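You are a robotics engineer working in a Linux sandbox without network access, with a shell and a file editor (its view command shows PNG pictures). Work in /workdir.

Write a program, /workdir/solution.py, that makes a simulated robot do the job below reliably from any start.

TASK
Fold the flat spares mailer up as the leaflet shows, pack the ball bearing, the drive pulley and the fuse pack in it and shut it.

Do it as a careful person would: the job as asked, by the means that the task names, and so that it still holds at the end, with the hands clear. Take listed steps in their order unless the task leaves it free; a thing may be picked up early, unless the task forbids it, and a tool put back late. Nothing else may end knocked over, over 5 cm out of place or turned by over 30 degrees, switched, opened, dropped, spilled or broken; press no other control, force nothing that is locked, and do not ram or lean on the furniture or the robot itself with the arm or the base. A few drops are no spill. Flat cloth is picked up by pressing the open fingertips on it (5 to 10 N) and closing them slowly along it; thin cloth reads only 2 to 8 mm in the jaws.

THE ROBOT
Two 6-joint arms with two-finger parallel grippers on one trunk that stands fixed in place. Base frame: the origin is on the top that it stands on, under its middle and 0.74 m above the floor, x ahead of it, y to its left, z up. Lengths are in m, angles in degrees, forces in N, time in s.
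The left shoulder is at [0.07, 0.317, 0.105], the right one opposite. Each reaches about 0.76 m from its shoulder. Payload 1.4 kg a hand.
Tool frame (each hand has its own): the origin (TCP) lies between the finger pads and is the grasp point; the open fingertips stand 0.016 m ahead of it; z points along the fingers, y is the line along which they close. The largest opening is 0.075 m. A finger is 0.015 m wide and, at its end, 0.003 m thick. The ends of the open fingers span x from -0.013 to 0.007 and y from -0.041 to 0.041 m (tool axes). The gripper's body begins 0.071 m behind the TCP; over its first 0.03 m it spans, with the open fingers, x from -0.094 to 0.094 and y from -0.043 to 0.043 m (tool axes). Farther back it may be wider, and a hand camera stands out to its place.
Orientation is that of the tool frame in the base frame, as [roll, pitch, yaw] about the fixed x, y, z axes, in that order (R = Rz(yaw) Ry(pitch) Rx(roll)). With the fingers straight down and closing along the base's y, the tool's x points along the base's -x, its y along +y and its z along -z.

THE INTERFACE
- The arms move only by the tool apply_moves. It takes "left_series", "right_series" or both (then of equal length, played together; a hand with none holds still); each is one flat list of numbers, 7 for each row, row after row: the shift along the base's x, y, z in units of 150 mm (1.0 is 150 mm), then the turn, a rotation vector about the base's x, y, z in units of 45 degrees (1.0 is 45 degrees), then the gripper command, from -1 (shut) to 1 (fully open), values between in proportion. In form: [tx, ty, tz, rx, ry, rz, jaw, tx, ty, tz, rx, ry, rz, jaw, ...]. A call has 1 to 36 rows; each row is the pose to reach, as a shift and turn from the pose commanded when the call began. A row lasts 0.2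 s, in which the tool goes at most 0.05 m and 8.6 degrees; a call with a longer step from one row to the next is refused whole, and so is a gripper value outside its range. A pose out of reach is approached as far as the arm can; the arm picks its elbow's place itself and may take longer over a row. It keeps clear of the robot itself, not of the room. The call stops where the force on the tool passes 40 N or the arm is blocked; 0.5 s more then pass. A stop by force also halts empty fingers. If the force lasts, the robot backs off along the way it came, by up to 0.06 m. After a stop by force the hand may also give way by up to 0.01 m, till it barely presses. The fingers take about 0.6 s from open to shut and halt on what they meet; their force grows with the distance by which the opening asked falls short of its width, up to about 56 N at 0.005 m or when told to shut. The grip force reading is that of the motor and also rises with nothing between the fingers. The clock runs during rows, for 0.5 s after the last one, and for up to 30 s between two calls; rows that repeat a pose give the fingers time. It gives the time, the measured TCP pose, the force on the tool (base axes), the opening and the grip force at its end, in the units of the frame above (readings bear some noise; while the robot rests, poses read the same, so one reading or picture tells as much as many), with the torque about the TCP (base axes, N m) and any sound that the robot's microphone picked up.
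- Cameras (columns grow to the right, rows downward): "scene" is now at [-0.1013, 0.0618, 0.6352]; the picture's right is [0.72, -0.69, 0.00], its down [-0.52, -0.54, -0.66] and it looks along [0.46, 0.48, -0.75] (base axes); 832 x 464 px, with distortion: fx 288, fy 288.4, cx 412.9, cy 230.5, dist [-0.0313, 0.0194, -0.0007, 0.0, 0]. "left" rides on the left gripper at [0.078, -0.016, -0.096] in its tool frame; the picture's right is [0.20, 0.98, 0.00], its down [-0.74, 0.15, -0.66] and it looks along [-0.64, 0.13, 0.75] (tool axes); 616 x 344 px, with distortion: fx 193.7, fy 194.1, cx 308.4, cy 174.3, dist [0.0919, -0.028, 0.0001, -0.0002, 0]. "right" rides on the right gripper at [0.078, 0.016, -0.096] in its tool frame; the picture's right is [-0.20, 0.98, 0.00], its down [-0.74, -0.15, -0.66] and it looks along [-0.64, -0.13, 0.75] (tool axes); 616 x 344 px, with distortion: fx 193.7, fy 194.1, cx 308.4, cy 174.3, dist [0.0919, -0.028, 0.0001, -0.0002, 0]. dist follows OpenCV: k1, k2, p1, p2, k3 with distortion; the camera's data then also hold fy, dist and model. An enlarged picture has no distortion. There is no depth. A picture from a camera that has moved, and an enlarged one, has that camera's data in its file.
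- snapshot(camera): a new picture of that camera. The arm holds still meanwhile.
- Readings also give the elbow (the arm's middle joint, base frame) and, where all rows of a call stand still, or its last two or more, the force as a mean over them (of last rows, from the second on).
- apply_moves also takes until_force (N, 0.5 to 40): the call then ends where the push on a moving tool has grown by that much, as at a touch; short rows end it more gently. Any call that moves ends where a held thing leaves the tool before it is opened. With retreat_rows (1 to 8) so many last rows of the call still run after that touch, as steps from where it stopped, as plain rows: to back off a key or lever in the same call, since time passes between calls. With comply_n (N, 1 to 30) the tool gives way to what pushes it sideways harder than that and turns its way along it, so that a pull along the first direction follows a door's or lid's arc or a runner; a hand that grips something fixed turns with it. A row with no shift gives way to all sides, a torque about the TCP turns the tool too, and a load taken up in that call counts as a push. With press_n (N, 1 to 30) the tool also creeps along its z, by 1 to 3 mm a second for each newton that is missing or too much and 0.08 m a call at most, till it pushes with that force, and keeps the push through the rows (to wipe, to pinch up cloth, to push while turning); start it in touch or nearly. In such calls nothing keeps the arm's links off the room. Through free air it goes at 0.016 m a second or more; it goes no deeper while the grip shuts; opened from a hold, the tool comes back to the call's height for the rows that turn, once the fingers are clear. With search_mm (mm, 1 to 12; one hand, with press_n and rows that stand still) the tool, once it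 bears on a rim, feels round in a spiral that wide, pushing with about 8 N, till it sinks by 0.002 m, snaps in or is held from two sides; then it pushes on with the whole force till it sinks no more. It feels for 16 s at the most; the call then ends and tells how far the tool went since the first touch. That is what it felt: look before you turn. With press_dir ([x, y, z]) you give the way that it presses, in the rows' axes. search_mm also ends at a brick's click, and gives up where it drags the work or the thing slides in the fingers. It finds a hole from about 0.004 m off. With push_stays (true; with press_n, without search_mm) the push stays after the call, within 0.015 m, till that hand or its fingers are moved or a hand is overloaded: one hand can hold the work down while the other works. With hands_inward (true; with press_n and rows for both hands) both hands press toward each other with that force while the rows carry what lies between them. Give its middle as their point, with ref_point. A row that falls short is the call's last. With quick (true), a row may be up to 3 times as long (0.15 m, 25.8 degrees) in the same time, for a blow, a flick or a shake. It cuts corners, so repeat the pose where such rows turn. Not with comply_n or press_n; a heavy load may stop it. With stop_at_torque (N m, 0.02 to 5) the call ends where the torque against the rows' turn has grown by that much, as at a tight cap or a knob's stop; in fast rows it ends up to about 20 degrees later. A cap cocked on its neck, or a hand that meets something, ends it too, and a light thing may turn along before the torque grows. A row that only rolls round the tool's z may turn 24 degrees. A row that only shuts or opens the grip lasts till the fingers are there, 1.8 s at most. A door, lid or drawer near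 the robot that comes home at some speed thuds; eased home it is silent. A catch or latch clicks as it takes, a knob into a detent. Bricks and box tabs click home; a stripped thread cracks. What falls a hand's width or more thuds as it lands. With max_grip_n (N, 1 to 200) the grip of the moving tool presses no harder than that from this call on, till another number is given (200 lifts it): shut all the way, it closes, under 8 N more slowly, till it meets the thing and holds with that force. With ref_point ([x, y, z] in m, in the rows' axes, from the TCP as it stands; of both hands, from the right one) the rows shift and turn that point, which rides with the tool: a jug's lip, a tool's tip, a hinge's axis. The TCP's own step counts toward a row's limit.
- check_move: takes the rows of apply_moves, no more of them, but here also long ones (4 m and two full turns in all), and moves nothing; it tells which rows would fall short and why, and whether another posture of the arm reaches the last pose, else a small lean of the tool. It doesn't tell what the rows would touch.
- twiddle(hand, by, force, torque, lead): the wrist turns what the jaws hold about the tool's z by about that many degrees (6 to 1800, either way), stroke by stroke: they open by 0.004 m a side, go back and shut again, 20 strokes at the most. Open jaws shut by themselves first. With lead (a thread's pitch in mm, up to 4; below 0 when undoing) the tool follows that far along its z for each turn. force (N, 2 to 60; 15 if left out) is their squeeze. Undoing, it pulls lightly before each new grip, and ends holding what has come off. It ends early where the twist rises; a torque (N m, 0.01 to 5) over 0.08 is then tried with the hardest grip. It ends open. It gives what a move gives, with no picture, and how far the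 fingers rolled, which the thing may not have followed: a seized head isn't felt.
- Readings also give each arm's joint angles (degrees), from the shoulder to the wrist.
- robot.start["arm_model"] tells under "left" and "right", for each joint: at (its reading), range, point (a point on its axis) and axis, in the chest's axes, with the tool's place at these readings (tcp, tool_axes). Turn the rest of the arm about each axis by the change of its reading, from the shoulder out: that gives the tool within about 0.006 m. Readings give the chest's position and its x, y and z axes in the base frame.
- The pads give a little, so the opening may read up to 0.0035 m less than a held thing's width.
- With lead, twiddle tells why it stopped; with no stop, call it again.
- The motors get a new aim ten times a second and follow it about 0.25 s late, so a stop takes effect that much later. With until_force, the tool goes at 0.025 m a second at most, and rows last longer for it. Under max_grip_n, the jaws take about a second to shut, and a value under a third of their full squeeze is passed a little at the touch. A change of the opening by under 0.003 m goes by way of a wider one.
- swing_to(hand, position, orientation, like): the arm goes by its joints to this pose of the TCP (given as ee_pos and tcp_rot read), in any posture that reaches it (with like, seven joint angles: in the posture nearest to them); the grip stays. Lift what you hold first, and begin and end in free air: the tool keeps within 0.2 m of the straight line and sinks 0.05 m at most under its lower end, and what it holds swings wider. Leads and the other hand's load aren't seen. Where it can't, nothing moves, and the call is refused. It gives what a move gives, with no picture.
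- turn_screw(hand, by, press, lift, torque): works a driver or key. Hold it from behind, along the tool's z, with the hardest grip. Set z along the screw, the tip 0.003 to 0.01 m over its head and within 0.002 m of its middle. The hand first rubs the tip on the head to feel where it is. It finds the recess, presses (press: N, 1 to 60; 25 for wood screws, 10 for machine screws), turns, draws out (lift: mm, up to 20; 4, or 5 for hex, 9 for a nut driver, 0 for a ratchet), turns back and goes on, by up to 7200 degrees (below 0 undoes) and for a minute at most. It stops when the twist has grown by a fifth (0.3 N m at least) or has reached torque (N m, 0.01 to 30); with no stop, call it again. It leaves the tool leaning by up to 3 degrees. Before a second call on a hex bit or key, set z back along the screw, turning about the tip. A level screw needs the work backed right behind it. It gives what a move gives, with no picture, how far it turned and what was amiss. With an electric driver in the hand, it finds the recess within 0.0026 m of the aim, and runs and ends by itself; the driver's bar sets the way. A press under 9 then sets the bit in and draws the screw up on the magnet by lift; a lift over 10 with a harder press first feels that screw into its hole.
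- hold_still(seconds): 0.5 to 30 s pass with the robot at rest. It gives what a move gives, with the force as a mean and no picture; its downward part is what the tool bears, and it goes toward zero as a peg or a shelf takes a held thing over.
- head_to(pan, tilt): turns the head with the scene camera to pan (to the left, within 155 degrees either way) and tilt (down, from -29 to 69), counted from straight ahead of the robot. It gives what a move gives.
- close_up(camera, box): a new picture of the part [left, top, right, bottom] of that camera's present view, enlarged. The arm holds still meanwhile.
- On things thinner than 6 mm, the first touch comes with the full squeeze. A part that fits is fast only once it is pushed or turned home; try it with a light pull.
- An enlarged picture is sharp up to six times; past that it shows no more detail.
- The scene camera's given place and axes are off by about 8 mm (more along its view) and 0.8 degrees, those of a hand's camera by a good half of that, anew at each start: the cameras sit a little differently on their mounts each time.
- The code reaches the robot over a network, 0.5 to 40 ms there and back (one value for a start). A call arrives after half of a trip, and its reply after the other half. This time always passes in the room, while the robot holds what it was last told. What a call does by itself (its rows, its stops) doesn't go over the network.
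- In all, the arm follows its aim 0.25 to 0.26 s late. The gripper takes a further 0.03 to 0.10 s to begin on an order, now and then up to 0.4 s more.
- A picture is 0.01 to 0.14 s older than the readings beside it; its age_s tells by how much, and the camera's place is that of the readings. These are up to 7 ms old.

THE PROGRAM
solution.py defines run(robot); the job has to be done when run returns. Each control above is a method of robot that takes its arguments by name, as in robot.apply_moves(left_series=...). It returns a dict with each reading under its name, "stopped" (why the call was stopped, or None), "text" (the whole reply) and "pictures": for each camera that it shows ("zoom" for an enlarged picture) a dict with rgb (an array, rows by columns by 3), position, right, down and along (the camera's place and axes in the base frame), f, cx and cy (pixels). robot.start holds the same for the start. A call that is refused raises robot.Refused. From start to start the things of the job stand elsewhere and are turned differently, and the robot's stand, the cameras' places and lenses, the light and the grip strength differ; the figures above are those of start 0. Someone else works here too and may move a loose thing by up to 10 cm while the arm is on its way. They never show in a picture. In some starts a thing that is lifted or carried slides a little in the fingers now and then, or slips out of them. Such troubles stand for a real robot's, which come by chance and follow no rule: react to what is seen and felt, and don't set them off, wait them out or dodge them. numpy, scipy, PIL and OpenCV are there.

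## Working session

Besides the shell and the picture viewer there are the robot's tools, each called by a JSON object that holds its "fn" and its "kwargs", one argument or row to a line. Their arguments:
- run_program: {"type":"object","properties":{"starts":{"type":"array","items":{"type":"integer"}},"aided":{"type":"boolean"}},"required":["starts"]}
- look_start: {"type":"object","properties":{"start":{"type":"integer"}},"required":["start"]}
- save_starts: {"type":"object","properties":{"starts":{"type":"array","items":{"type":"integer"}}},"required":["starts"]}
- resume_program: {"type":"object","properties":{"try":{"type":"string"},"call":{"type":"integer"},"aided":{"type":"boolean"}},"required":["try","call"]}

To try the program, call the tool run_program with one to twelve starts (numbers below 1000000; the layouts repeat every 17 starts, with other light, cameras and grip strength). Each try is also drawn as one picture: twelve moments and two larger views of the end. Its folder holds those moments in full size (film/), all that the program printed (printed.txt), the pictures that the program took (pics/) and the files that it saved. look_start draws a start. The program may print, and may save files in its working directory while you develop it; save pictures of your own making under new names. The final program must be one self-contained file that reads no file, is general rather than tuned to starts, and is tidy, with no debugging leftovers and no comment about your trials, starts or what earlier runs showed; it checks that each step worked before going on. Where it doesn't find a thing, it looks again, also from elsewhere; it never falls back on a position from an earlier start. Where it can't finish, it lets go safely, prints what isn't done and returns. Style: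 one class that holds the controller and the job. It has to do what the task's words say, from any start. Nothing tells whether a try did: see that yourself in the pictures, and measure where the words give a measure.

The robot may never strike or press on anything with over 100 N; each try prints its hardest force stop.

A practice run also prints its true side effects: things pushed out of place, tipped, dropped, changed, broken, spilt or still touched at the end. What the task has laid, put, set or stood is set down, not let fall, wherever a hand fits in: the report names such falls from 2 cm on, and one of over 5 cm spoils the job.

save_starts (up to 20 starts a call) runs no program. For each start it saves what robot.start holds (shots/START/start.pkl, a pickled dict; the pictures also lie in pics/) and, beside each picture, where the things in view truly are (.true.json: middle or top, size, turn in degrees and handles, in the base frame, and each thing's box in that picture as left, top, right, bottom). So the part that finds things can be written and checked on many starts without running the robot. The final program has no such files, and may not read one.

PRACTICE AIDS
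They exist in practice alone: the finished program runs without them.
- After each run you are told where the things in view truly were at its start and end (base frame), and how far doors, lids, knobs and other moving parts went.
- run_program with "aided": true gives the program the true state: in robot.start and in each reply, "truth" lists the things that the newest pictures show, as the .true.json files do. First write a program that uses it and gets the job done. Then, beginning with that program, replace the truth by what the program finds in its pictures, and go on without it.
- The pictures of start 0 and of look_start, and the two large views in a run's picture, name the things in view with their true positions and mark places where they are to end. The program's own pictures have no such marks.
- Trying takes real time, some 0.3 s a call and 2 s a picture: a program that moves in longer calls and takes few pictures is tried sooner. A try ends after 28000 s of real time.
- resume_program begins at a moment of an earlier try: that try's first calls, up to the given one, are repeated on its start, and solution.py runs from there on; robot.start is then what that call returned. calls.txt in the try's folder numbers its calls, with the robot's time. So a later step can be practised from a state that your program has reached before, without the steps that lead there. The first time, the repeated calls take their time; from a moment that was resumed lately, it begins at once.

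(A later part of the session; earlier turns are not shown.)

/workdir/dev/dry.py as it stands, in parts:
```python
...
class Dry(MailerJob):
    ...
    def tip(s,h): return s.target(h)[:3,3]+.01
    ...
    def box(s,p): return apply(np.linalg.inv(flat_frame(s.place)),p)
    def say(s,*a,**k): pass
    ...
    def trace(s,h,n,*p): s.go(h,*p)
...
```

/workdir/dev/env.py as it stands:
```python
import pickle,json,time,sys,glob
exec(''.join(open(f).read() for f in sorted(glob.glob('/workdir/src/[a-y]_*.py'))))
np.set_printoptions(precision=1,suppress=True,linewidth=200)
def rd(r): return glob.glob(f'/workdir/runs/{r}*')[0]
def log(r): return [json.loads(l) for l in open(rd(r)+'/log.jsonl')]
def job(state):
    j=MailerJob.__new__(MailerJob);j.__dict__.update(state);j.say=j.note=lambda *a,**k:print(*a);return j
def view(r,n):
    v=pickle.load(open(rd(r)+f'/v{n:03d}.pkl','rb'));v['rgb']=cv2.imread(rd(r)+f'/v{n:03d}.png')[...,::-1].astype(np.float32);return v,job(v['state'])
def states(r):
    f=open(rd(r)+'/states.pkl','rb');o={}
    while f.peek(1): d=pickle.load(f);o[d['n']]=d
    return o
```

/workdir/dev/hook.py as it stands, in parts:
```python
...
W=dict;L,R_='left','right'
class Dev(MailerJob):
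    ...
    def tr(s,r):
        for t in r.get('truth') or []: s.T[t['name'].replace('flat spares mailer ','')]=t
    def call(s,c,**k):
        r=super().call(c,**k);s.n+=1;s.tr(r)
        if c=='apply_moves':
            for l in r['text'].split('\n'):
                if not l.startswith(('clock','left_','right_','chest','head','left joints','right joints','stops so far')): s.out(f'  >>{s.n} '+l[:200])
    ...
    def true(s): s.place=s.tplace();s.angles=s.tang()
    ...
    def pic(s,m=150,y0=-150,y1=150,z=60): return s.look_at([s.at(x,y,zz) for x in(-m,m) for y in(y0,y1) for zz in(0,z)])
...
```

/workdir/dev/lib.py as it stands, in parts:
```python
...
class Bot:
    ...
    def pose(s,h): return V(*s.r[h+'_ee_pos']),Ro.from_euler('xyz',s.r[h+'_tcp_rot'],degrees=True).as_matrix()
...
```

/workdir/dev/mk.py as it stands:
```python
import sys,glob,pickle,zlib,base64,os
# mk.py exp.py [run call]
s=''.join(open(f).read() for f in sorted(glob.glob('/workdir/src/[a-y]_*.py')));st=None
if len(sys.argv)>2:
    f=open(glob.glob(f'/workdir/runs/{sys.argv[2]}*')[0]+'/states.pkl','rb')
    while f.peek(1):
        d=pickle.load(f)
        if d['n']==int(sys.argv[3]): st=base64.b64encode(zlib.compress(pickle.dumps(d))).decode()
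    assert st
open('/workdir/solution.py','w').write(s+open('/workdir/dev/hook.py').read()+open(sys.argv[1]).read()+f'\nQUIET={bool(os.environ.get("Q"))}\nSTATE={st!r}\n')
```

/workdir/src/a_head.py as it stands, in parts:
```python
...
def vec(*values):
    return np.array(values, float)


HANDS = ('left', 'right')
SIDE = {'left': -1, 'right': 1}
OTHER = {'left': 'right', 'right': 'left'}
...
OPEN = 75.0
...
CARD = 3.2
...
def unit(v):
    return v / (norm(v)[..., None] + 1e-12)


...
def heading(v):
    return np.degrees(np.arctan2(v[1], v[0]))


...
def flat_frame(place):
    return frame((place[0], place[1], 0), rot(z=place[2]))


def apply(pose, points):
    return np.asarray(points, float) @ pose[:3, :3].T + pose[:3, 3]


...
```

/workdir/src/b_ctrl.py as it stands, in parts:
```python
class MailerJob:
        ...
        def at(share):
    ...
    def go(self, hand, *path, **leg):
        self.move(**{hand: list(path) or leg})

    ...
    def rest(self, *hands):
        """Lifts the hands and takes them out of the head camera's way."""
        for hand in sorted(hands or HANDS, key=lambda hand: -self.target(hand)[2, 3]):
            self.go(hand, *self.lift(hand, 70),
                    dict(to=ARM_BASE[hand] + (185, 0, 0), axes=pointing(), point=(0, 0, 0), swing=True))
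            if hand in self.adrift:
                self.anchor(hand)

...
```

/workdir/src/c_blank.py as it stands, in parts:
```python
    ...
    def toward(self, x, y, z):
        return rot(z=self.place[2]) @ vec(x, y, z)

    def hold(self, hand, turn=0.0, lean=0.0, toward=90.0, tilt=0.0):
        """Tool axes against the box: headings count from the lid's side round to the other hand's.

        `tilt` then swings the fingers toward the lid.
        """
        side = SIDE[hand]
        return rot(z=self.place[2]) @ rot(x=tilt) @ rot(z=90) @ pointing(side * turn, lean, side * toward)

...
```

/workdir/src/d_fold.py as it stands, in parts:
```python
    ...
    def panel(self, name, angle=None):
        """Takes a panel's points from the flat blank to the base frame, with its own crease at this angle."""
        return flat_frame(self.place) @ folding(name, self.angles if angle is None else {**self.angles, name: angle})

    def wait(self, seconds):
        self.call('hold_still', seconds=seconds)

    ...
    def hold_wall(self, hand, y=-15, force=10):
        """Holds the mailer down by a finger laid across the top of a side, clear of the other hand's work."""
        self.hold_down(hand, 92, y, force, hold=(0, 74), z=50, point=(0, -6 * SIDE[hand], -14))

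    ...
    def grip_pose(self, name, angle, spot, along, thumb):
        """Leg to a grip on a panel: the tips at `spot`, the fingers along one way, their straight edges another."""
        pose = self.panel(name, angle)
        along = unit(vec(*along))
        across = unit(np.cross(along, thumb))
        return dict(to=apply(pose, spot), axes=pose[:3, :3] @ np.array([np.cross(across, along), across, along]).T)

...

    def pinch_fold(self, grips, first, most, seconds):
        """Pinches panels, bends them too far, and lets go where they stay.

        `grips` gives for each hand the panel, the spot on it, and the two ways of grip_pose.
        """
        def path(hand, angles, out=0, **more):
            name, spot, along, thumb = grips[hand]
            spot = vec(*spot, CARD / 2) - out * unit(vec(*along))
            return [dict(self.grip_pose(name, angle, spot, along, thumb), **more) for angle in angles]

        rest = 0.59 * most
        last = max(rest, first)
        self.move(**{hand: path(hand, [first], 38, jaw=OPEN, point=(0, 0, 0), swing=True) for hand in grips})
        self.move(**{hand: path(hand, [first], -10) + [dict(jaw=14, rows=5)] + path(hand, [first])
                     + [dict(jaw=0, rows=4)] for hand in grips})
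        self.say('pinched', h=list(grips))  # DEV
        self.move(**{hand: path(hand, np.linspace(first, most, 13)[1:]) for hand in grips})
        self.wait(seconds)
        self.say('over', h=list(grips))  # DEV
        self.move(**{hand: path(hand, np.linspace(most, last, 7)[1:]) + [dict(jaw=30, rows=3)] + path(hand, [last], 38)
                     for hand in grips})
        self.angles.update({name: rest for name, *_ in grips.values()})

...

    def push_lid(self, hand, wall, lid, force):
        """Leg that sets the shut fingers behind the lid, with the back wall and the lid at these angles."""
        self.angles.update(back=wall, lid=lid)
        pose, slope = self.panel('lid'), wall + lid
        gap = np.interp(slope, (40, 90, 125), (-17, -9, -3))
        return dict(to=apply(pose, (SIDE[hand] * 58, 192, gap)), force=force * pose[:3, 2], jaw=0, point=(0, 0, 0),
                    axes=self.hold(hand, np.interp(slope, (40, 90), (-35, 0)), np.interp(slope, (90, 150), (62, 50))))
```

{"fn": "resume_program", "kwargs": {
  "try": "051_start4",
  "call": 260,
  "aided": true
}}

```text
start 4: the program ran to its end; ended at 863 s after 58 calls; force stops 0; side effects: none; picture: runs/055_start4/film.png
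truly, at the start (base frame, m): flat spares mailer middle [0.258, 0.089, 0.002], turned -12.0 degrees; ball bearing middle [0.223, 0.487, 0.009], turned 112.0 degrees; flat spares mailer inside top [0.258, 0.09, 0.003], turned -12.0 degrees; drive pulley middle [0.384, -0.153, 0.009], turned -179.0 degrees; fuse pack middle [0.193, 0.609, 0.009], turned 1.0 degrees; flat spares mailer right lid wing middle [0.398, 0.248, 0.002], turned to 0.0 degrees (shut 90.0, open 0.0); flat spares mailer lid flap middle [0.312, 0.348, 0.002], turned to 0.0 degrees (shut 90.0, open 0.0); flat spares mailer lid middle [0.295, 0.266, 0.002], turned to -0.0 degrees (shut 90.0, open 0.0); flat spares mailer right back ear middle [0.39, 0.156, 0.002], turned to 0.0 degrees (shut 90.0, open 0.0); flat spares mailer back wall middle [0.277, 0.18, 0.002], turned to -0.0 degrees (shut 90.0, open 0.0); flat spares mailer left lid wing middle [0.193, 0.29, 0.002], turned to 0.0 degrees (shut 90.0, open 0.0); flat spares mailer right side middle [0.371, 0.065, 0.002], turned to 0.0 degrees (shut 90.0, open 0.0); flat spares mailer left back ear middle [0.164, 0.203, 0.002], turned to 0.0 degrees (shut 90.0, open 0.0); flat spares mailer right front ear middle [0.352, -0.028, 0.002], turned to -0.0 degrees (shut 90.0, open 0.0); flat spares mailer inner wall middle [0.228, -0.056, 0.002], turned to 0.0 degrees (shut 90.0, open 0.0); flat spares mailer left side middle [0.145, 0.112, 0.002], turned to 0.0 degrees (shut 90.0, open 0.0)
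truly, at the end (base frame, m): flat spares mailer middle [0.276, 0.048, 0.002], turned -88.0 degrees; ball bearing middle [0.223, 0.487, 0.009], turned 112.0 degrees; flat spares mailer inside top [0.277, 0.049, 0.003], turned -88.0 degrees; drive pulley middle [0.39, -0.168, 0.009], turned -171.0 degrees; flat spares mailer left side middle [0.273, 0.14, 0.026], turned to 89.0 degrees (shut 90.0, open 0.0); flat spares mailer left back ear middle [0.338, 0.115, 0.026], turned to 94.2 degrees (shut 90.0, open 0.0); flat spares mailer left lid wing middle [0.429, 0.152, 0.077], turned to 48.0 degrees (shut 90.0, open 0.0); flat spares mailer wall top middle [0.21, 0.047, 0.05], turned to 84.3 degrees (shut 90.0, open 0.0); flat spares mailer right side middle [0.278, -0.043, 0.026], turned to 89.0 degrees (shut 90.0, open 0.0); flat spares mailer inner wall middle [0.213, 0.047, 0.027], turned to 94.8 degrees (shut 90.0, open 0.0); flat spares mailer front wall middle [0.206, 0.047, 0.026], turned to 89.4 degrees (shut 90.0, open 0.0); flat spares mailer back wall middle [0.365, 0.051, 0.015], turned to 34.4 degrees (shut 90.0, open 0.0); flat spares mailer right front ear middle [0.212, -0.016, 0.026], turned to 89.6 degrees (shut 90.0, open 0.0); flat spares mailer lid middle [0.437, 0.053, 0.065], turned to -0.2 degrees (shut 90.0, open 0.0); flat spares mailer right lid wing middle [0.436, -0.047, 0.077], turned to 43.0 degrees (shut 90.0, open 0.0); flat spares mailer right back ear middle [0.341, -0.015, 0.026], turned to 93.9 degrees (shut 90.0, open 0.0)
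truly, parts that move: flat spares mailer right lid wing turns from 90 (shut) to 0 (open) degrees: 0 at the start, 0 to 76.5 on the way, 43 at the end; flat spares mailer lid flap turns from 90 (shut) to 0 (open) degrees: 0 at the start, -3.6 to 136.5 on the way, 80.6 at the end; flat spares mailer lid turns from 90 (shut) to 0 (open) degrees: -0 at the start, -0.2 to 12.2 on the way, -0.2 at the end; flat spares mailer right back ear turns from 90 (shut) to 0 (open) degrees: 0 at the start, 0 to 94.4 on the way, 93.9 at the end; flat spares mailer back wall turns from 90 (shut) to 0 (open) degrees: -0 at the start, -0.9 to 85.9 on the way, 34.4 at the end; flat spares mailer left lid wing turns from 90 (shut) to 0 (open) degrees: 0 at the start, 0 to 85.8 on the way, 48 at the end; flat spares mailer right side turns from 90 (shut) to 0 (open) degrees: 0 at the start, 0 to 89.3 on the way, 89 at the end; flat spares mailer left back ear turns from 90 (shut) to 0 (open) degrees: 0 at the start, 0 to 158 on the way, 94.2 at the end
[262] lifted l:[-92.8 8.7 58.1] F[-2 1 -4] o2 r:[99. 271.2 11.3] F[1 1 4] o75 | 279,45,32,-88,6 bw=-1
[264] down l:[-91.5 11.8 73.5] F[0 0 -3] o25 r:[54.4 271.3 9.7] F[3 -12 1] o75 | 279,45,4,-87,2 bw=2 l=2
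[272] 58,268.2,-12.4 F0,1,-4 10/8/0 ;266 57,265.5,-11.1 F-2,13,0 18/12/0 ;267 58,263.9,-9.0 F-2,11,1 31/12/0 ;268 57,265.6,-6.6 F-1,10,2 45/12/0 ;269 56,265.0,-4.2 F-1,8,3 58/11/0 ;270 55,264.7,-1.5 F-1,7,3 71/11/0 ;271 55,265.4,-0.2 F0,6,3 84/10/0 ;272 | 280,44,1,-87,0 bw=84 l=10
[273] pinched r:[55.3 65.3 201.8] F[0 0 2] o2 | 280,44,1,-87,0 bw=86 l=7 lf=-4
[283] 55,270.6,4.3 F-2,-8,-3 70/7/8 ;275 55,270.9,4.6 F-1,0,4 64/7/19 ;276 54,271.2,4.0 F0,-0,4 56/7/36 ;277 55,271.6,3.2 F0,8,2 49/6/55 ;278 54,271.4,2.1 F1,7,2 47/5/71 ;279 54,270.9,1.7 F0,1,4 45/4/87 ;280 55,270.0,1.6 F2,1,5 43/4/103 ;281 54,269.5,1.4 F1,1,4 40/4/120 ;282 54,269.1,1.7 F0,2,4 38/3/136 ;283 | 280,44,1,-87,0 bw=38 l=3 lf=136
[288] | 281,44,2,-87,0 bw=41 l=0 lf=81
  >>290 stopped in row 14 (left hand): the held thing left the tool; the commanded pose is now the measured one
[291] pinched l:[-108.7 146. 88.1] F[1 1 -3] o2 r:[109.5 148.2 84.2] F[-2 6 -2] o5 | 270,49,2,-86,1 bw=40 llw=21 l=2 rlw=9
[293] over l:[-94.6 145.1 99.3] F[-6 -3 -2] o2 r:[90.7 141.8 101.2] F[7 -4 0] o5 | 280,45,5,-84,2 bw=37 llw=86 l=7 rlw=76
[299] | 278,46,2,-86,0 bw=40 iw=95 llw=49 l=0 rlw=43
[302] pinched l:[86. 121.4 72.2] F[5 3 -1] o0 | 278,53,2,-81,0 bw=37
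[304] over l:[67.6 128.7 64.2] F[0 0 4] o0 | 278,53,2,-81,0
[308] | 278,53,2,-81,0
[311] pinched r:[-83.4 124.2 63.1] F[-5 5 0] o0 | 276,48,2,-88,0 bw=34 llw=48
[313] over r:[-67.9 131.7 61.8] F[-1 -1 4] o0 | 276,48,2,-88,0
[317] | 276,48,2,-88,0
[318] end t= 862.7 | 276,48,2,-88,0
```

```bash
cd /workdir
python3 - <<'E'
s=open('src/d_fold.py').read()
a=s.index("    def pinch_fold");b=s.index("    def push_lid")
s=s[:a]+'''    def pinch_fold(self, hand, name, spot, along, thumb, first, most, seconds):
        """Pinches a panel as grip_pose says, bends it too far, and lets go where it stays."""
        def grip(angle, out=0):
            return self.grip_pose(name, angle, vec(*spot, CARD / 2) - out * unit(vec(*along)), along, thumb)

        self.go(hand, **grip(first, 38), jaw=65, point=(0, 0, 0), swing=True)
        self.go(hand, grip(first), dict(jaw=0, rows=7), dict(rows=2))
        self.say('pinched', h=hand)  # DEV
        self.go(hand, *[grip(angle) for angle in np.linspace(first, most, 13)[1:]])
        self.wait(seconds)
        self.say('over', h=hand)  # DEV
        self.angles[name] = 0.59 * most
        last = max(self.angles[name], first)
        self.go(hand, *[grip(angle) for angle in np.linspace(most, last, 7)[1:]], dict(jaw=30, rows=3), grip(last, 38))

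    def fold_wing(self, hand, wing):
        side = SIDE[wing]
        x, y, slant, first, most = (108, 185, 0.05, 22, 119) if hand == wing else (104, 157, 0.17, 96, 150)
        self.pinch_fold(hand, wing + ' wing', (side * x, y), (-side, slant, 0), (0, -1, 0), first, most, 9)

'''+s[b:]
open('src/d_fold.py','w').write(s)
E
cat > dev/x.py <<'E'


def main(s):
    s.WATCH=('back','lid','flap');R='right';s.true()
    for h in HANDS:
        s.fold_wing(h,h);s.rest(h);s.true();s.say()
    s.pic(y1=250)
    for h in HANDS:
        o=OTHER[h];via=W(to=s.at(SIDE[h]*90,60,150),axes=s.hold(h,0,35,0),swing=True)
        s.go(h,via);s.fold_wing(h,o);s.go(h,via);s.rest(h);s.true();s.say()
    s.pic(y1=250);s.say()
E
python3 dev/dry.py dev/x.py 055 288 && python3 dev/mk.py dev/x.py 055 288
```

```text
pinch_fold {'l':[-106,151,84]} lf:lw=0
pinch_fold {'l':[-107,118,118]} lf:lw=1
pinch_fold {'r':[106,151,84]} rf:rw=0
pinch_fold {'r':[107,118,118]} rf:rw=1
pinch_fold {'l':[85,124,72]} lf:rw=1
pinch_fold {'l':[72,130,66]} lb:lid=8
pinch_fold {'l':[81,95,96]} lf:rw=1
pinch_fold {'r':[-85,124,72]} rf:lw=0
pinch_fold {'r':[-81,95,96]} rf:lw=1
dry time 115
```

{"fn": "resume_program", "kwargs": {
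  "try": "055_start4",
  "call": 288,
  "aided": true
}}

```text
start 4: the program ran to its end; ended at 885 s after 30 calls; force stops 0; side effects: none; picture: runs/056_start4/film.png
truly, at the start (base frame, m): flat spares mailer middle [0.258, 0.089, 0.002], turned -12.0 degrees; ball bearing middle [0.223, 0.487, 0.009], turned 112.0 degrees; flat spares mailer inside top [0.258, 0.09, 0.003], turned -12.0 degrees; drive pulley middle [0.384, -0.153, 0.009], turned -179.0 degrees; fuse pack middle [0.193, 0.609, 0.009], turned 1.0 degrees; flat spares mailer right lid wing middle [0.398, 0.248, 0.002], turned to 0.0 degrees (shut 90.0, open 0.0); flat spares mailer lid flap middle [0.312, 0.348, 0.002], turned to 0.0 degrees (shut 90.0, open 0.0); flat spares mailer lid middle [0.295, 0.266, 0.002], turned to -0.0 degrees (shut 90.0, open 0.0); flat spares mailer right back ear middle [0.39, 0.156, 0.002], turned to 0.0 degrees (shut 90.0, open 0.0); flat spares mailer back wall middle [0.277, 0.18, 0.002], turned to -0.0 degrees (shut 90.0, open 0.0); flat spares mailer left lid wing middle [0.193, 0.29, 0.002], turned to 0.0 degrees (shut 90.0, open 0.0); flat spares mailer right side middle [0.371, 0.065, 0.002], turned to 0.0 degrees (shut 90.0, open 0.0); flat spares mailer left back ear middle [0.164, 0.203, 0.002], turned to 0.0 degrees (shut 90.0, open 0.0); flat spares mailer right front ear middle [0.352, -0.028, 0.002], turned to -0.0 degrees (shut 90.0, open 0.0); flat spares mailer inner wall middle [0.228, -0.056, 0.002], turned to 0.0 degrees (shut 90.0, open 0.0); flat spares mailer left side middle [0.145, 0.112, 0.002], turned to 0.0 degrees (shut 90.0, open 0.0)
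truly, at the end (base frame, m): flat spares mailer middle [0.284, 0.037, 0.002], turned -85.0 degrees; ball bearing middle [0.223, 0.487, 0.009], turned 112.0 degrees; flat spares mailer inside top [0.286, 0.037, 0.003], turned -85.0 degrees; drive pulley middle [0.39, -0.168, 0.009], turned -171.0 degrees; fuse pack middle [0.193, 0.609, 0.009], turned 1.0 degrees; flat spares mailer left side middle [0.276, 0.128, 0.026], turned to 88.9 degrees (shut 90.0, open 0.0); flat spares mailer left back ear middle [0.342, 0.108, 0.026], turned to 93.8 degrees (shut 90.0, open 0.0); flat spares mailer left front ear middle [0.213, 0.093, 0.026], turned to 89.6 degrees (shut 90.0, open 0.0); flat spares mailer left lid wing middle [0.432, 0.139, 0.078], turned to 85.7 degrees (shut 90.0, open 0.0); flat spares mailer right side middle [0.293, -0.055, 0.026], turned to 88.9 degrees (shut 90.0, open 0.0); flat spares mailer wall top middle [0.219, 0.031, 0.05], turned to 84.2 degrees (shut 90.0, open 0.0); flat spares mailer right front ear middle [0.225, -0.032, 0.026], turned to 89.6 degrees (shut 90.0, open 0.0); flat spares mailer inner wall middle [0.223, 0.031, 0.027], turned to 94.9 degrees (shut 90.0, open 0.0); flat spares mailer front wall middle [0.215, 0.03, 0.026], turned to 89.4 degrees (shut 90.0, open 0.0); flat spares mailer back wall middle [0.373, 0.045, 0.015], turned to 33.1 degrees (shut 90.0, open 0.0); flat spares mailer right back ear middle [0.354, -0.022, 0.026], turned to 93.5 degrees (shut 90.0, open 0.0)
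truly, parts that move: flat spares mailer right lid wing turns from 90 (shut) to 0 (open) degrees: 0 at the start, 0 to 146 on the way, 86.7 at the end; flat spares mailer lid flap turns from 90 (shut) to 0 (open) degrees: 0 at the start, -3.6 to 136.5 on the way, 80.4 at the end; flat spares mailer lid turns from 90 (shut) to 0 (open) degrees: -0 at the start, -1.4 to 12.2 on the way, -1.2 at the end; flat spares mailer right back ear turns from 90 (shut) to 0 (open) degrees: 0 at the start, 0 to 94.3 on the way, 93.5 at the end; flat spares mailer back wall turns from 90 (shut) to 0 (open) degrees: -0 at the start, -0.9 to 85.9 on the way, 33.1 at the end; flat spares mailer left lid wing turns from 90 (shut) to 0 (open) degrees: 0 at the start, 0 to 144.1 on the way, 85.7 at the end; flat spares mailer right side turns from 90 (shut) to 0 (open) degrees: 0 at the start, 0 to 89.2 on the way, 88.9 at the end; flat spares mailer left back ear turns from 90 (shut) to 0 (open) degrees: 0 at the start, 0 to 94.6 on the way, 93.8 at the end
[290] pinched l:[-105.2 150. 84.7] F[-1 -1 3] o2 | 276,37,2,-86,0 bw=37 llw=21 l=4
[292] over l:[-68.4 145.3 97.4] F[-6 -4 0] o2 | 283,34,2,-86,0 bw=36 iw=95 llw=117 l=7
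[294] | 282,43,2,-86,0 llw=69 l=-0
[296] pinched r:[105.7 159. 78.6] F[2 -6 2] o2 | 280,48,4,-87,2 l=1 rlw=22
[298] over r:[69.7 153.6 89.5] F[10 -7 -2] o2 | 286,57,2,-88,0 bw=34 rlw=116
[300] | 273,37,2,-86,0 bw=34 l=-1 rlw=68
[304] pinched l:[85.3 131.9 64.2] F[-2 -2 1] o3 | 275,41,5,-88,3 bw=32 rlw=94
[306] over l:[72. 136.6 56.9] F[1 -1 4] o3 | 276,48,5,-90,2 lbe=94 l=1 rlw=146
[309] | 280,33,2,-87,0 l=-1 rlw=87
[312] pinched r:[-89.1 136.8 67.7] F[7 -6 0] o3 | 281,36,8,-86,5 llw=94 rbe=94
[314] over r:[-70.7 139.5 57.6] F[-1 0 4] o3 | 286,22,10,-80,6 bw=32 llw=144 l=1
[317] | 284,37,2,-85,0 bw=33 llw=86 l=-1
[318] | 284,37,2,-85,0
[318] end t= 884.9 | 284,37,2,-85,0
```

```bash
cd /workdir
cat > dev/x.py <<'E'


def main(s):
    s.WATCH=('back','lid','right wing','left wing','flap');R='right';s.true()
    s.hold_wall(L,-32,24);b=s.angles['back']
    l=s.push_lid(R,b-5,0,0)
    s.go(R,W(l,to=l['to']+s.toward(55,0,0),swing=True),l)
    s.trace(R,'lid',*[s.push_lid(R,w,(w-b)/9,2.5*(w-b)/(90-b)) for w in np.linspace(b,90,5)[1:]],*[s.push_lid(R,90,a,4) for a in(20,30,40,48)])
    s.go(L,W(force=(0,0,0)),W(to=s.at(-135,-32,58)));s.say()
    s.trace(R,'lid',*[s.push_lid(R,90,a,4) for a in(54,60)])
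    s.true();s.pic();s.say()
E
python3 dev/dry.py dev/x.py 056 318 && python3 dev/mk.py dev/x.py 056 318
```

```text
hold_down {'l':[-92,-32,50]} lf:ls=2
main {'r':[58,186,43]} rbody-bench=10 rf:lid=1 rf:rw=1
trace {'r':[58,17,103]} lf:lw=2
main {'l':[-135,-32,58]} lcam-own=10
dry time 17
```

```bash
cd /workdir && sed -i 's/s.at(-135,-32,58)/s.at(-122,-18,58)/' dev/x.py && python3 dev/mk.py dev/x.py 056 318
```

```text
(no output)
```

{"fn": "resume_program", "kwargs": {
  "try": "056_start4",
  "call": 318,
  "aided": true
}}

```text
start 4: the program ran to its end; ended at 907 s after 14 calls; force stops 0; side effects: kit box lid is still touched; picture: runs/057_start4/film.png
truly, at the start (base frame, m): flat spares mailer middle [0.258, 0.089, 0.002], turned -12.0 degrees; ball bearing middle [0.223, 0.487, 0.009], turned 112.0 degrees; flat spares mailer inside top [0.258, 0.09, 0.003], turned -12.0 degrees; drive pulley middle [0.384, -0.153, 0.009], turned -179.0 degrees; fuse pack middle [0.193, 0.609, 0.009], turned 1.0 degrees; flat spares mailer right lid wing middle [0.398, 0.248, 0.002], turned to 0.0 degrees (shut 90.0, open 0.0); flat spares mailer lid flap middle [0.312, 0.348, 0.002], turned to 0.0 degrees (shut 90.0, open 0.0); flat spares mailer lid middle [0.295, 0.266, 0.002], turned to -0.0 degrees (shut 90.0, open 0.0); flat spares mailer right back ear middle [0.39, 0.156, 0.002], turned to 0.0 degrees (shut 90.0, open 0.0); flat spares mailer back wall middle [0.277, 0.18, 0.002], turned to -0.0 degrees (shut 90.0, open 0.0); flat spares mailer left lid wing middle [0.193, 0.29, 0.002], turned to 0.0 degrees (shut 90.0, open 0.0); flat spares mailer right side middle [0.371, 0.065, 0.002], turned to 0.0 degrees (shut 90.0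, open 0.0); flat spares mailer left back ear middle [0.164, 0.203, 0.002], turned to 0.0 degrees (shut 90.0, open 0.0); flat spares mailer right front ear middle [0.352, -0.028, 0.002], turned to -0.0 degrees (shut 90.0, open 0.0); flat spares mailer inner wall middle [0.228, -0.056, 0.002], turned to 0.0 degrees (shut 90.0, open 0.0); flat spares mailer left side middle [0.145, 0.112, 0.002], turned to 0.0 degrees (shut 90.0, open 0.0)
truly, at the end (base frame, m): flat spares mailer middle [0.199, 0.063, 0.002], turned -112.0 degrees; ball bearing middle [0.223, 0.487, 0.009], turned 112.0 degrees; flat spares mailer inside top [0.2, 0.062, 0.003], turned -112.0 degrees; drive pulley middle [0.39, -0.168, 0.009], turned -171.0 degrees; fuse pack middle [0.193, 0.609, 0.009], turned 1.0 degrees; flat spares mailer right lid wing middle [0.253, -0.054, 0.108], turned to 86.7 degrees (shut 90.0, open 0.0); flat spares mailer left side middle [0.233, 0.148, 0.026], turned to 88.9 degrees (shut 90.0, open 0.0); flat spares mailer lid middle [0.302, 0.022, 0.102], turned to 27.8 degrees (shut 90.0, open 0.0); flat spares mailer left back ear middle [0.282, 0.1, 0.026], turned to 93.7 degrees (shut 90.0, open 0.0); flat spares mailer right back ear middle [0.234, -0.021, 0.026], turned to 93.3 degrees (shut 90.0, open 0.0); flat spares mailer left lid wing middle [0.319, 0.11, 0.108], turned to 85.6 degrees (shut 90.0, open 0.0); flat spares mailer back wall middle [0.277, 0.032, 0.02], turned to 51.4 degrees (shut 90.0, open 0.0); flat spares mailer left front ear middle [0.161, 0.146, 0.026], turned to 89.6 degrees (shut 90.0, open 0.0); flat spares mailer lid flap middle [0.296, 0.024, 0.172], turned to 80.3 degrees (shut 90.0, open 0.0); flat spares mailer right side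 middle [0.165, -0.022, 0.026], turned to 88.9 degrees (shut 90.0, open 0.0); flat spares mailer wall top middle [0.137, 0.087, 0.05], turned to 84.2 degrees (shut 90.0, open 0.0)
truly, parts that move: flat spares mailer right lid wing turns from 90 (shut) to 0 (open) degrees: 0 at the start, 0 to 146 on the way, 86.7 at the end; flat spares mailer lid flap turns from 90 (shut) to 0 (open) degrees: 0 at the start, 0 to 80.8 on the way, 80.3 at the end; flat spares mailer lid turns from 90 (shut) to 0 (open) degrees: -0 at the start, -1.4 to 57.1 on the way, 27.8 at the end; flat spares mailer right back ear turns from 90 (shut) to 0 (open) degrees: 0 at the start, 0 to 94.2 on the way, 93.3 at the end; flat spares mailer back wall turns from 90 (shut) to 0 (open) degrees: -0 at the start, -0 to 76.3 on the way, 51.4 at the end; flat spares mailer left lid wing turns from 90 (shut) to 0 (open) degrees: 0 at the start, 0 to 144.1 on the way, 85.6 at the end; flat spares mailer right side turns from 90 (shut) to 0 (open) degrees: 0 at the start, 0 to 89.1 on the way, 88.9 at the end; flat spares mailer left back ear turns from 90 (shut) to 0 (open) degrees: 0 at the start, 0 to 94.5 on the way, 93.7 at the end
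[328] 59,189.4,-16.7 F1,10,-2 47/0/87/86/80 ;321 58,189.2,-12.5 F0,10,-0 62/2/87/86/80 ;322 56,188.7,-7.1 F1,9,-1 76/4/87/86/80 ;323 56,188.3,23.3 F1,9,-0 76/8/87/86/80 ;324 57,191.7,22.2 F1,9,-1 76/24/87/86/80 ;325 57,195.1,20.6 F1,9,1 76/38/87/86/80 ;326 58,196.5,20.0 F-0,8,1 76/48/87/86/80 ;327 59,198.7,19.5 F-0,8,1 76/57/87/87/80 ;328 | 283,36,2,-85,0 bw=76 llw=87 l=57
[329] | 205,59,2,-109,0 bw=53 llw=86 l=28
[331] 50,162.3,-6.4 F0,7,-1 52/28/87/86/80 ;330 52,155.8,-6.2 F-0,7,1 51/28/87/86/80 ;331 | 199,63,2,-112,0 bw=51
[332] | 199,63,2,-112,0
[332] end t= 906.8 | 199,63,2,-112,0
```

```bash
cd /workdir && python3 - <<'E'
import json
l=[json.loads(x) for x in open('runs/057_start4/log.jsonl')]
T=[x for x in l if x['n']==328][0]['T']
for k in('lid','back wall','flat spares mailer','ball bearing'): print(T[k])
E
```

```text
{'name': 'flat spares mailer lid', 'centre': [0.297, 0.038, 0.084], 'moves': 'turns', 'axis': [0.08, -1.0, 0.0], 'pivot': [0.351, 0.042, 0.049], 'now': 57.1, 'shut_open': [90.0, 0.0]}
{'name': 'flat spares mailer back wall', 'centre': [0.359, 0.044, 0.026], 'moves': 'turns', 'axis': [0.09, -1.0, 0.01], 'pivot': [0.353, 0.043, 0.002], 'now': 76.3, 'shut_open': [90.0, 0.0]}
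{'name': 'flat spares mailer', 'centre': [0.283, 0.036, 0.002], 'size': [0.183, 0.138, 0.003], 'yaw': -85.0, 'tilt': 0, 'foot_top_z': [0.0, 0.003]}
{'name': 'ball bearing', 'centre': [0.223, 0.487, 0.009], 'size': [0.047, 0.047, 0.018], 'yaw': 112.0, 'tilt': 0, 'foot_top_z': [0.0, 0.018]}
```

```bash
cd /workdir && python3 - <<'E'
s=open('dev/hook.py').read()
s=s.replace("""s.T[t['name'].replace('flat spares mailer ','')]=t
""","""s.T[t['name'].replace('flat spares mailer ','')]=t
        N=[t['name'][19:] for t in r.get('truth') or []]
        if 'lid' in N and 'back wall' not in N and 'back wall' in s.T:
            t=s.T['lid'];d=vec(*t['centre'])-t['pivot'];s.T['back wall']['now']=float(np.degrees(np.arctan2(d[2],d@np.cross((0,0,1),t['axis'])))%360-t['now'])
""")
open('dev/hook.py','w').write(s)
s=open('src/d_fold.py').read()
s=s.replace("force=force * pose[:3, 2], jaw=0, point=(0, 0, 0),","jaw=0, point=(0, 0, 0),\n                    force=force * pose[:3, :3] @ (0, np.interp(slope, (100, 135), (0, -0.45)), 1),")
open('src/d_fold.py','w').write(s)
E
cat > dev/x.py <<'E'


def main(s):
    s.WATCH=('back','lid','right wing','left wing','flap');R='right';s.true()
    s.hold_wall(L,-36,24);b=s.angles['back']
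    l=s.push_lid(R,b-3,0,0)
    s.go(R,W(l,to=l['to']+s.toward(55,0,0),swing=True),l)
    s.go(R,*[s.push_lid(R,w,(w-b)/9,2.5*(w-b)/(90-b)) for w in np.linspace(b,90,5)[1:]],*[s.push_lid(R,90,a,3.5) for a in(20,30,40,50)]);s.say(h=R)
    s.go(L,W(force=(0,0,0)),W(to=s.at(-122,-18,58)));s.say(h=R)
    s.trace(R,'lid',*[s.push_lid(R,90,a,3.5) for a in(55,59)])
    s.true();s.pic();s.say()
    if s.angles['lid']<50: return
    s.go(L,W(to=s.at(-118,-30,85)),W(to=s.at(-105,-100,80),axes=s.hold(L,90,30,90,15),point=(0,0,0),swing=True),W(to=s.at(-35,-100,60)),W(to=s.at(-35,-80,57)));s.say(h=L)
    s.trace(L,'base',*[W(to=s.at(-35,y,57),force=s.toward(0,f,0)) for y,f in((-70,1),(-62,2.5),(-55,4))])
    s.trace(R,'lid',*[s.push_lid(R,90,a,6) for a in(64,70,76,82)])
    s.pic();s.say()
E
python3 dev/dry.py dev/x.py 056 318 && python3 dev/mk.py dev/x.py 056 318
```

```text
hold_down {'l':[-92,-36,50]} lf:ls=2
main {'r':[58,185,47]} rbody-bench=14 rf:lid=1 rf:rw=2
main {'r':[58,15,101]} lf:lw=2
main {'l':[-35,-80,57]} lcam-own=7
trace {'l':[-35,-55,57]} lf:flap=0
trace {'r':[58,-4,65]} lf:lid=1
dry time 27
```

```bash
cd /workdir && python3 - <<'E'
s=open('dev/x.py').read()
s=s.replace("W(to=s.at(-118,-30,85)),W(to=s.at(-105,-100,80),axes=s.hold(L,90,30,90,15),point=(0,0,0),swing=True),W(to=s.at(-35,-100,60))","W(to=s.at(-108,-80,64),axes=s.hold(L,0,30),point=(0,0,0),swing=True),W(to=s.at(-80,-108,62),axes=s.hold(L,30,30)),W(to=s.at(-35,-100,60),axes=s.hold(L,90,25,90,15),swing=True)")
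open('dev/x.py','w').write(s)
E
python3 dev/dry.py dev/x.py 056 318 && python3 dev/mk.py dev/x.py 056 318
```

```text
hold_down {'l':[-92,-36,50]} lf:ls=2
main {'r':[58,185,47]} rbody-bench=14 rf:lid=1 rf:rw=2
main {'r':[58,15,101]} lf:lw=2
trace {'l':[-35,-55,57]} lf:flap=1
trace {'r':[58,-4,65]} lf:lid=1
dry time 27
```

{"fn": "resume_program", "kwargs": {
  "try": "056_start4",
  "call": 318,
  "aided": true
}}

```text
start 4: the program ran to its end; ended at 903 s after 7 calls; force stops 0; side effects: kit box lid is still touched; picture: runs/058_start4/film.png
truly, at the start (base frame, m): flat spares mailer middle [0.258, 0.089, 0.002], turned -12.0 degrees; ball bearing middle [0.223, 0.487, 0.009], turned 112.0 degrees; flat spares mailer inside top [0.258, 0.09, 0.003], turned -12.0 degrees; drive pulley middle [0.384, -0.153, 0.009], turned -179.0 degrees; fuse pack middle [0.193, 0.609, 0.009], turned 1.0 degrees; flat spares mailer right lid wing middle [0.398, 0.248, 0.002], turned to 0.0 degrees (shut 90.0, open 0.0); flat spares mailer lid flap middle [0.312, 0.348, 0.002], turned to 0.0 degrees (shut 90.0, open 0.0); flat spares mailer lid middle [0.295, 0.266, 0.002], turned to -0.0 degrees (shut 90.0, open 0.0); flat spares mailer right back ear middle [0.39, 0.156, 0.002], turned to 0.0 degrees (shut 90.0, open 0.0); flat spares mailer back wall middle [0.277, 0.18, 0.002], turned to -0.0 degrees (shut 90.0, open 0.0); flat spares mailer left lid wing middle [0.193, 0.29, 0.002], turned to 0.0 degrees (shut 90.0, open 0.0); flat spares mailer right side middle [0.371, 0.065, 0.002], turned to 0.0 degrees (shut 90.0, open 0.0); flat spares mailer left back ear middle [0.164, 0.203, 0.002], turned to 0.0 degrees (shut 90.0, open 0.0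); flat spares mailer right front ear middle [0.352, -0.028, 0.002], turned to -0.0 degrees (shut 90.0, open 0.0); flat spares mailer inner wall middle [0.228, -0.056, 0.002], turned to 0.0 degrees (shut 90.0, open 0.0); flat spares mailer left side middle [0.145, 0.112, 0.002], turned to 0.0 degrees (shut 90.0, open 0.0)
truly, at the end (base frame, m): flat spares mailer middle [0.203, 0.057, 0.002], turned -110.0 degrees; ball bearing middle [0.223, 0.487, 0.009], turned 112.0 degrees; flat spares mailer inside top [0.205, 0.056, 0.003], turned -110.0 degrees; drive pulley middle [0.39, -0.168, 0.009], turned -171.0 degrees; fuse pack middle [0.193, 0.609, 0.009], turned 1.0 degrees; flat spares mailer left side middle [0.235, 0.143, 0.026], turned to 88.8 degrees (shut 90.0, open 0.0); flat spares mailer right lid wing middle [0.264, -0.059, 0.108], turned to 86.7 degrees (shut 90.0, open 0.0); flat spares mailer lid middle [0.31, 0.018, 0.101], turned to 27.3 degrees (shut 90.0, open 0.0); flat spares mailer left back ear middle [0.286, 0.096, 0.026], turned to 93.8 degrees (shut 90.0, open 0.0); flat spares mailer right back ear middle [0.241, -0.026, 0.026], turned to 93.4 degrees (shut 90.0, open 0.0); flat spares mailer back wall middle [0.283, 0.028, 0.02], turned to 50.1 degrees (shut 90.0, open 0.0); flat spares mailer left lid wing middle [0.325, 0.106, 0.108], turned to 85.6 degrees (shut 90.0, open 0.0); flat spares mailer left front ear middle [0.163, 0.138, 0.026], turned to 89.6 degrees (shut 90.0, open 0.0); flat spares mailer lid flap middle [0.306, 0.019, 0.171], turned to 80.3 degrees (shut 90.0, open 0.0); flat spares mailer wall top middle [0.141, 0.08, 0.05], turned to 84.2 degrees (shut 90.0, open 0.0); flat spares mailer right side middle [0.172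, -0.03, 0.026], turned to 88.9 degrees (shut 90.0, open 0.0)
truly, parts that move: flat spares mailer right lid wing turns from 90 (shut) to 0 (open) degrees: 0 at the start, 0 to 86.7 on the way, 86.7 at the end; flat spares mailer lid flap turns from 90 (shut) to 0 (open) degrees: 0 at the start, 0 to 80.4 on the way, 80.3 at the end; flat spares mailer lid turns from 90 (shut) to 0 (open) degrees: -0 at the start, -1.1 to 57.3 on the way, 27.3 at the end; flat spares mailer right back ear turns from 90 (shut) to 0 (open) degrees: 0 at the start, 0 to 93.5 on the way, 93.4 at the end; flat spares mailer back wall turns from 90 (shut) to 0 (open) degrees: -0 at the start, -0 to 51.9 on the way, 50.1 at the end; flat spares mailer left lid wing turns from 90 (shut) to 0 (open) degrees: 0 at the start, 0 to 86.6 on the way, 85.6 at the end; flat spares mailer right side turns from 90 (shut) to 0 (open) degrees: 0 at the start, 0 to 88.9 on the way, 88.9 at the end; flat spares mailer left back ear turns from 90 (shut) to 0 (open) degrees: 0 at the start, 0 to 93.8 on the way, 93.8 at the end
[321] r:[60.9 14.4 92.2] F[0 7 2] o0 | 283,36,2,-85,0 bw=91 llw=87 l=57
[322] r:[62.4 14. 87.8] F[0 6 0] o0 | 208,54,2,-108,0 bw=52 llw=86 l=27
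[324] 46,160.9,-5.8 F0,8,-0 51/27/87/86/80 ;323 47,157.3,-5.7 F-0,7,-0 50/27/87/86/80 ;324 | 203,57,2,-110,0 bw=50
[325] | 203,57,2,-110,0
[325] end t= 903.1 | 203,57,2,-110,0
```

```bash
cd /workdir
python3 - <<'E'
s=open('src/d_fold.py').read()
s=s[:s.index("    def push_lid")]+'''    def push_lid(self, hand, wall, lid, force):
        """Leg that sets the shut fingers behind the lid, with the back wall and the lid at these angles."""
        self.angles.update(back=wall, lid=lid)
        pose = self.panel('lid')
        y, gap, drag, turn, lean = (np.interp(wall + lid, (40, 90, 125, 155), values) for values in (
            (192, 192, 188, 174), (-17, -9, -3, -2), (0, 0, -0.3, -0.3), (-35, 0, 0, 20), (62, 62, 55, 40)))
        return dict(to=apply(pose, (SIDE[hand] * 58, y, gap)), axes=self.hold(hand, turn, lean), jaw=0,
                    point=(0, 0, 0), force=force * pose[:3, :3] @ (0, drag, 1))

    def lid_slope(self, hand):
        """How far the lid still stands open, by the place of the finger on it."""
        _, y, z = apply(np.linalg.inv(flat_frame(self.place)), self.tip(hand))
        return heading((69.1 - y, z - 49.7)) - 3.5
'''
s=s.replace("hold=(0, 74), z=50","hold=(12, 72, 102), z=50")
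open('src/d_fold.py','w').write(s)
E
cat > dev/x.py <<'E'


def main(s):
    s.WATCH=('back','lid','right wing','left wing','flap');R='right';s.true()
    s.hold_wall(L,-66,28);b=s.angles['back'];s.say(h=L)
    l=s.push_lid(R,b-3,0,0)
    s.go(R,W(l,to=l['to']+s.toward(55,0,0),swing=True),l)
    s.go(R,*[s.push_lid(R,w,(w-b)/9,2.5*(w-b)/(90-b)) for w in np.linspace(b,90,5)[1:]],*[s.push_lid(R,90,a,3) for a in(20,30,40,50,55)])
    a=55
    for i in range(4):
        e=s.lid_slope(R);s.say('e',e,a,h=R)
        if e<25: break
        a+=0.8*(e-23.5);s.go(R,s.push_lid(R,90,a,3))
    s.go(L,W(force=(0,0,0)),W(to=s.at(-114,-66,60)));s.say(h=R)
    s.true();s.pic();s.say()
    if s.angles['lid']<50: return
    s.go(L,W(to=s.at(-104,-85,62),axes=s.hold(L,10,35),point=(0,0,0),swing=True),W(to=s.at(-80,-105,60),axes=s.hold(L,30,30)),W(to=s.at(-35,-100,56),axes=s.hold(L,90,25,90,15),swing=True),W(to=s.at(-35,-80,55)));s.say(h=L)
    s.trace(L,'base',*[W(to=s.at(-35,y,55),force=s.toward(0,f,0)) for y,f in((-70,1),(-62,2),(-56,3))])
    s.trace(R,'lid',*[s.push_lid(R,90,a,5) for a in(66,71,76,81)])
    s.pic();s.say()
E
python3 dev/dry.py dev/x.py 056 318 && python3 dev/mk.py dev/x.py 056 318
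```

```text
hold_down {'l':[-92,-66,50]} lf:front=1 lf:top=1 lf:inner=1 lf:ls=2 lf:lfe=3
main {'r':[58,185,47]} rbody-bench=14 rf:lid=1 rf:rw=2
main {'r':[58,19,78]} lf:lw=1
main {'l':[-114,-66,60]} lcam-own=7
trace {'l':[-35,-56,55]} lf:flap=0 lf:lid=3
dry time 27
```

```bash
cd /workdir && sed -i 's/hold_wall(L,-66,28)/hold_wall(L,-69,28)/; s/s.at(-114,-66,60)/s.at(-100,-69,57)/' dev/x.py && python3 dev/dry.py dev/x.py 056 318 && python3 dev/mk.py dev/x.py 056 318
```

```text
hold_down {'l':[-92,-69,50]} lf:front=2 lf:top=1 lf:inner=1 lf:ls=2 lf:lfe=3
main {'r':[58,185,47]} rbody-bench=14 rf:lid=1 rf:rw=2
main {'r':[58,19,78]} lf:lw=1
main {'l':[-100,-69,57]} lcam-own=18
trace {'l':[-35,-56,55]} lf:flap=0 lf:lid=3
dry time 27
```

{"fn": "resume_program", "kwargs": {
  "try": "056_start4",
  "call": 318,
  "aided": true
}}

```text
start 4: the program ran to its end; ended at 891 s after 1 calls; force stops 0; side effects: kit box roll is still touched; picture: runs/059_start4/film.png
truly, at the start (base frame, m): flat spares mailer middle [0.258, 0.089, 0.002], turned -12.0 degrees; ball bearing middle [0.223, 0.487, 0.009], turned 112.0 degrees; flat spares mailer inside top [0.258, 0.09, 0.003], turned -12.0 degrees; drive pulley middle [0.384, -0.153, 0.009], turned -179.0 degrees; fuse pack middle [0.193, 0.609, 0.009], turned 1.0 degrees; flat spares mailer right lid wing middle [0.398, 0.248, 0.002], turned to 0.0 degrees (shut 90.0, open 0.0); flat spares mailer lid flap middle [0.312, 0.348, 0.002], turned to 0.0 degrees (shut 90.0, open 0.0); flat spares mailer lid middle [0.295, 0.266, 0.002], turned to -0.0 degrees (shut 90.0, open 0.0); flat spares mailer right back ear middle [0.39, 0.156, 0.002], turned to 0.0 degrees (shut 90.0, open 0.0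); flat spares mailer back wall middle [0.277, 0.18, 0.002], turned to -0.0 degrees (shut 90.0, open 0.0); flat spares mailer left lid wing middle [0.193, 0.29, 0.002], turned to 0.0 degrees (shut 90.0, open 0.0); flat spares mailer right side middle [0.371, 0.065, 0.002], turned to 0.0 degrees (shut 90.0, open 0.0); flat spares mailer left back ear middle [0.164, 0.203, 0.002], turned to 0.0 degrees (shut 90.0, open 0.0); flat spares mailer right front ear middle [0.352, -0.028, 0.002], turned to -0.0 degrees (shut 90.0, open 0.0); flat spares mailer inner wall middle [0.228, -0.056, 0.002], turned to 0.0 degrees (shut 90.0, open 0.0); flat spares mailer left side middle [0.145, 0.112, 0.002], turned to 0.0 degrees (shut 90.0, open 0.0)
truly, at the end (base frame, m): flat spares mailer middle [0.284, 0.037, 0.002], turned -85.0 degrees; ball bearing middle [0.223, 0.487, 0.009], turned 112.0 degrees; flat spares mailer inside top [0.286, 0.037, 0.003], turned -85.0 degrees; drive pulley middle [0.39, -0.168, 0.009], turned -171.0 degrees; fuse pack middle [0.193, 0.609, 0.009], turned 1.0 degrees; flat spares mailer left front ear middle [0.213, 0.093, 0.026], turned to 89.6 degrees (shut 90.0, open 0.0); flat spares mailer left side middle [0.276, 0.128, 0.026], turned to 88.9 degrees (shut 90.0, open 0.0); flat spares mailer wall top middle [0.218, 0.03, 0.05], turned to 84.2 degrees (shut 90.0, open 0.0); flat spares mailer front wall middle [0.215, 0.03, 0.026], turned to 89.4 degrees (shut 90.0, open 0.0); flat spares mailer inner wall middle [0.222, 0.031, 0.027], turned to 94.9 degrees (shut 90.0, open 0.0); flat spares mailer left back ear middle [0.342, 0.107, 0.027], turned to 93.8 degrees (shut 90.0, open 0.0); flat spares mailer right front ear middle [0.225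, -0.032, 0.026], turned to 89.6 degrees (shut 90.0, open 0.0); flat spares mailer back wall middle [0.373, 0.045, 0.016], turned to 33.1 degrees (shut 90.0, open 0.0); flat spares mailer right side middle [0.293, -0.055, 0.026], turned to 88.9 degrees (shut 90.0, open 0.0); flat spares mailer right back ear middle [0.354, -0.022, 0.027], turned to 93.5 degrees (shut 90.0, open 0.0); flat spares mailer left lid wing middle [0.432, 0.139, 0.08], turned to 85.6 degrees (shut 90.0, open 0.0)
truly, parts that move: flat spares mailer right lid wing turns from 90 (shut) to 0 (open) degrees: 0 at the start, 0 to 0 on the way, 0 at the end; flat spares mailer lid flap turns from 90 (shut) to 0 (open) degrees: 0 at the start, 0 to 0 on the way, 0 at the end; flat spares mailer lid turns from 90 (shut) to 0 (open) degrees: -0 at the start, -0 to -0 on the way, -0 at the end; flat spares mailer right back ear turns from 90 (shut) to 0 (open) degrees: 0 at the start, 0 to 93.5 on the way, 93.5 at the end; flat spares mailer back wall turns from 90 (shut) to 0 (open) degrees: -0 at the start, -0 to 33.1 on the way, 33.1 at the end; flat spares mailer left lid wing turns from 90 (shut) to 0 (open) degrees: 0 at the start, 0 to 85.7 on the way, 85.6 at the end; flat spares mailer right side turns from 90 (shut) to 0 (open) degrees: 0 at the start, 0 to 88.9 on the way, 88.9 at the end; flat spares mailer left back ear turns from 90 (shut) to 0 (open) degrees: 0 at the start, 0 to 93.8 on the way, 93.8 at the end
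  >>319 left hand out of reach, approached as far as the arm can: row 25 (row 25: the arm would meet the robot's body; short by 0.013 m and 4.0 degrees)
[319] FAILED a hand fell short of its path l:[-92.8 -71.9 44.9] F[1 0 19] o0 r:[330.8 -54.4 104.2] F[-1 5 2] o30 | 284,37,2,-85,0
FAILED 319 a hand fell short of its path
[319] end t= 890.5 | 284,37,2,-85,0
```

```bash
cd /workdir
python3 - <<'E'
s=open('src/d_fold.py').read()
s=s[:s.index("    def push_lid")]+'''    def push_lid(self, hand, wall, lid, reach=78, force=3.5, pull=0):
        """Leg that sets the far one of the open fingers behind the lid, `reach` from its crease.

        The near finger then stays ahead of the flap.
        """
        self.angles.update(back=wall, lid=lid)
        side, pose = SIDE[hand], self.panel('lid')
        x, gap, drag, lean = (np.interp(wall + lid, (35, 90, 120, 145), values) for values in (
            (62, 58, 52, 48), (-15, -3, -4, -5), (0, 0, -0.2, -0.4), (58, 62, 50, 35)))
        return dict(to=apply(pose, (side * x, 117.2 + reach, gap)), axes=self.hold(hand, min(90, wall + lid), lean),
                    jaw=OPEN, point=(0, -39 * side, 0), force=force * pose[:3, :3] @ (0, drag, 1) + self.toward(0, pull, 0))

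    def lid_slope(self, hand):
        """How far the lid still stands open, by the place of the finger on it."""
        _, y, z = apply(np.linalg.inv(flat_frame(self.place)), self.tip(hand))
        return heading((69.1 - y, z - 55))
'''
s=s.replace("hold=(12, 72, 102), z=50","hold=(0, 70), z=50")
open('src/d_fold.py','w').write(s)
E
cat > dev/x.py <<'E'


def main(s):
    s.WATCH=('back','lid','flap');R='right';s.true()
    s.hold_wall(L,-32,20);b=s.angles['back'];s.say(h=L)
    l=s.push_lid(R,b-4,0,force=0)
    s.go(R,W(l,to=l['to']+s.toward(55,0,5),swing=True),l)
    s.go(R,*[s.push_lid(R,w,(w-b)/9,force=2.3*(w-b)/(90-b)) for w in np.linspace(b,90,5)[1:]])
    s.trace(R,'lid',*[s.push_lid(R,90,a) for a in(20,30,40,48)]);s.say('e',s.lid_slope(R),h=R)
    s.go(L,W(force=(0,0,0)),W(to=s.at(-118,-20,58)));s.say(h=R)
    s.true();s.pic();s.say()
    if s.angles['lid']<45: return
    s.trace(R,'lid',s.push_lid(R,90,55,72,4),s.push_lid(R,90,60,64,4.5,1),s.push_lid(R,90,64,56,5.5,2),s.push_lid(R,90,67,50,6.5,2),s.push_lid(R,90,72,50,7,2),s.push_lid(R,90,78,50,8,1))
    s.pic();s.say('e',s.lid_slope(R),h=R)
E
python3 dev/dry.py dev/x.py 056 318 && python3 dev/mk.py dev/x.py 056 318
```

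```text
hold_down {'l':[-92,-32,50]} lf:ls=2
main {'r':[62,187,48]} rf:lid=0 rf:flap=1 rf:rw=1
trace {'r':[49,15,107]} lf:lw=1
trace {'r':[48,22,67]} rf:lid=1 rf:flap=1
dry time 19
```

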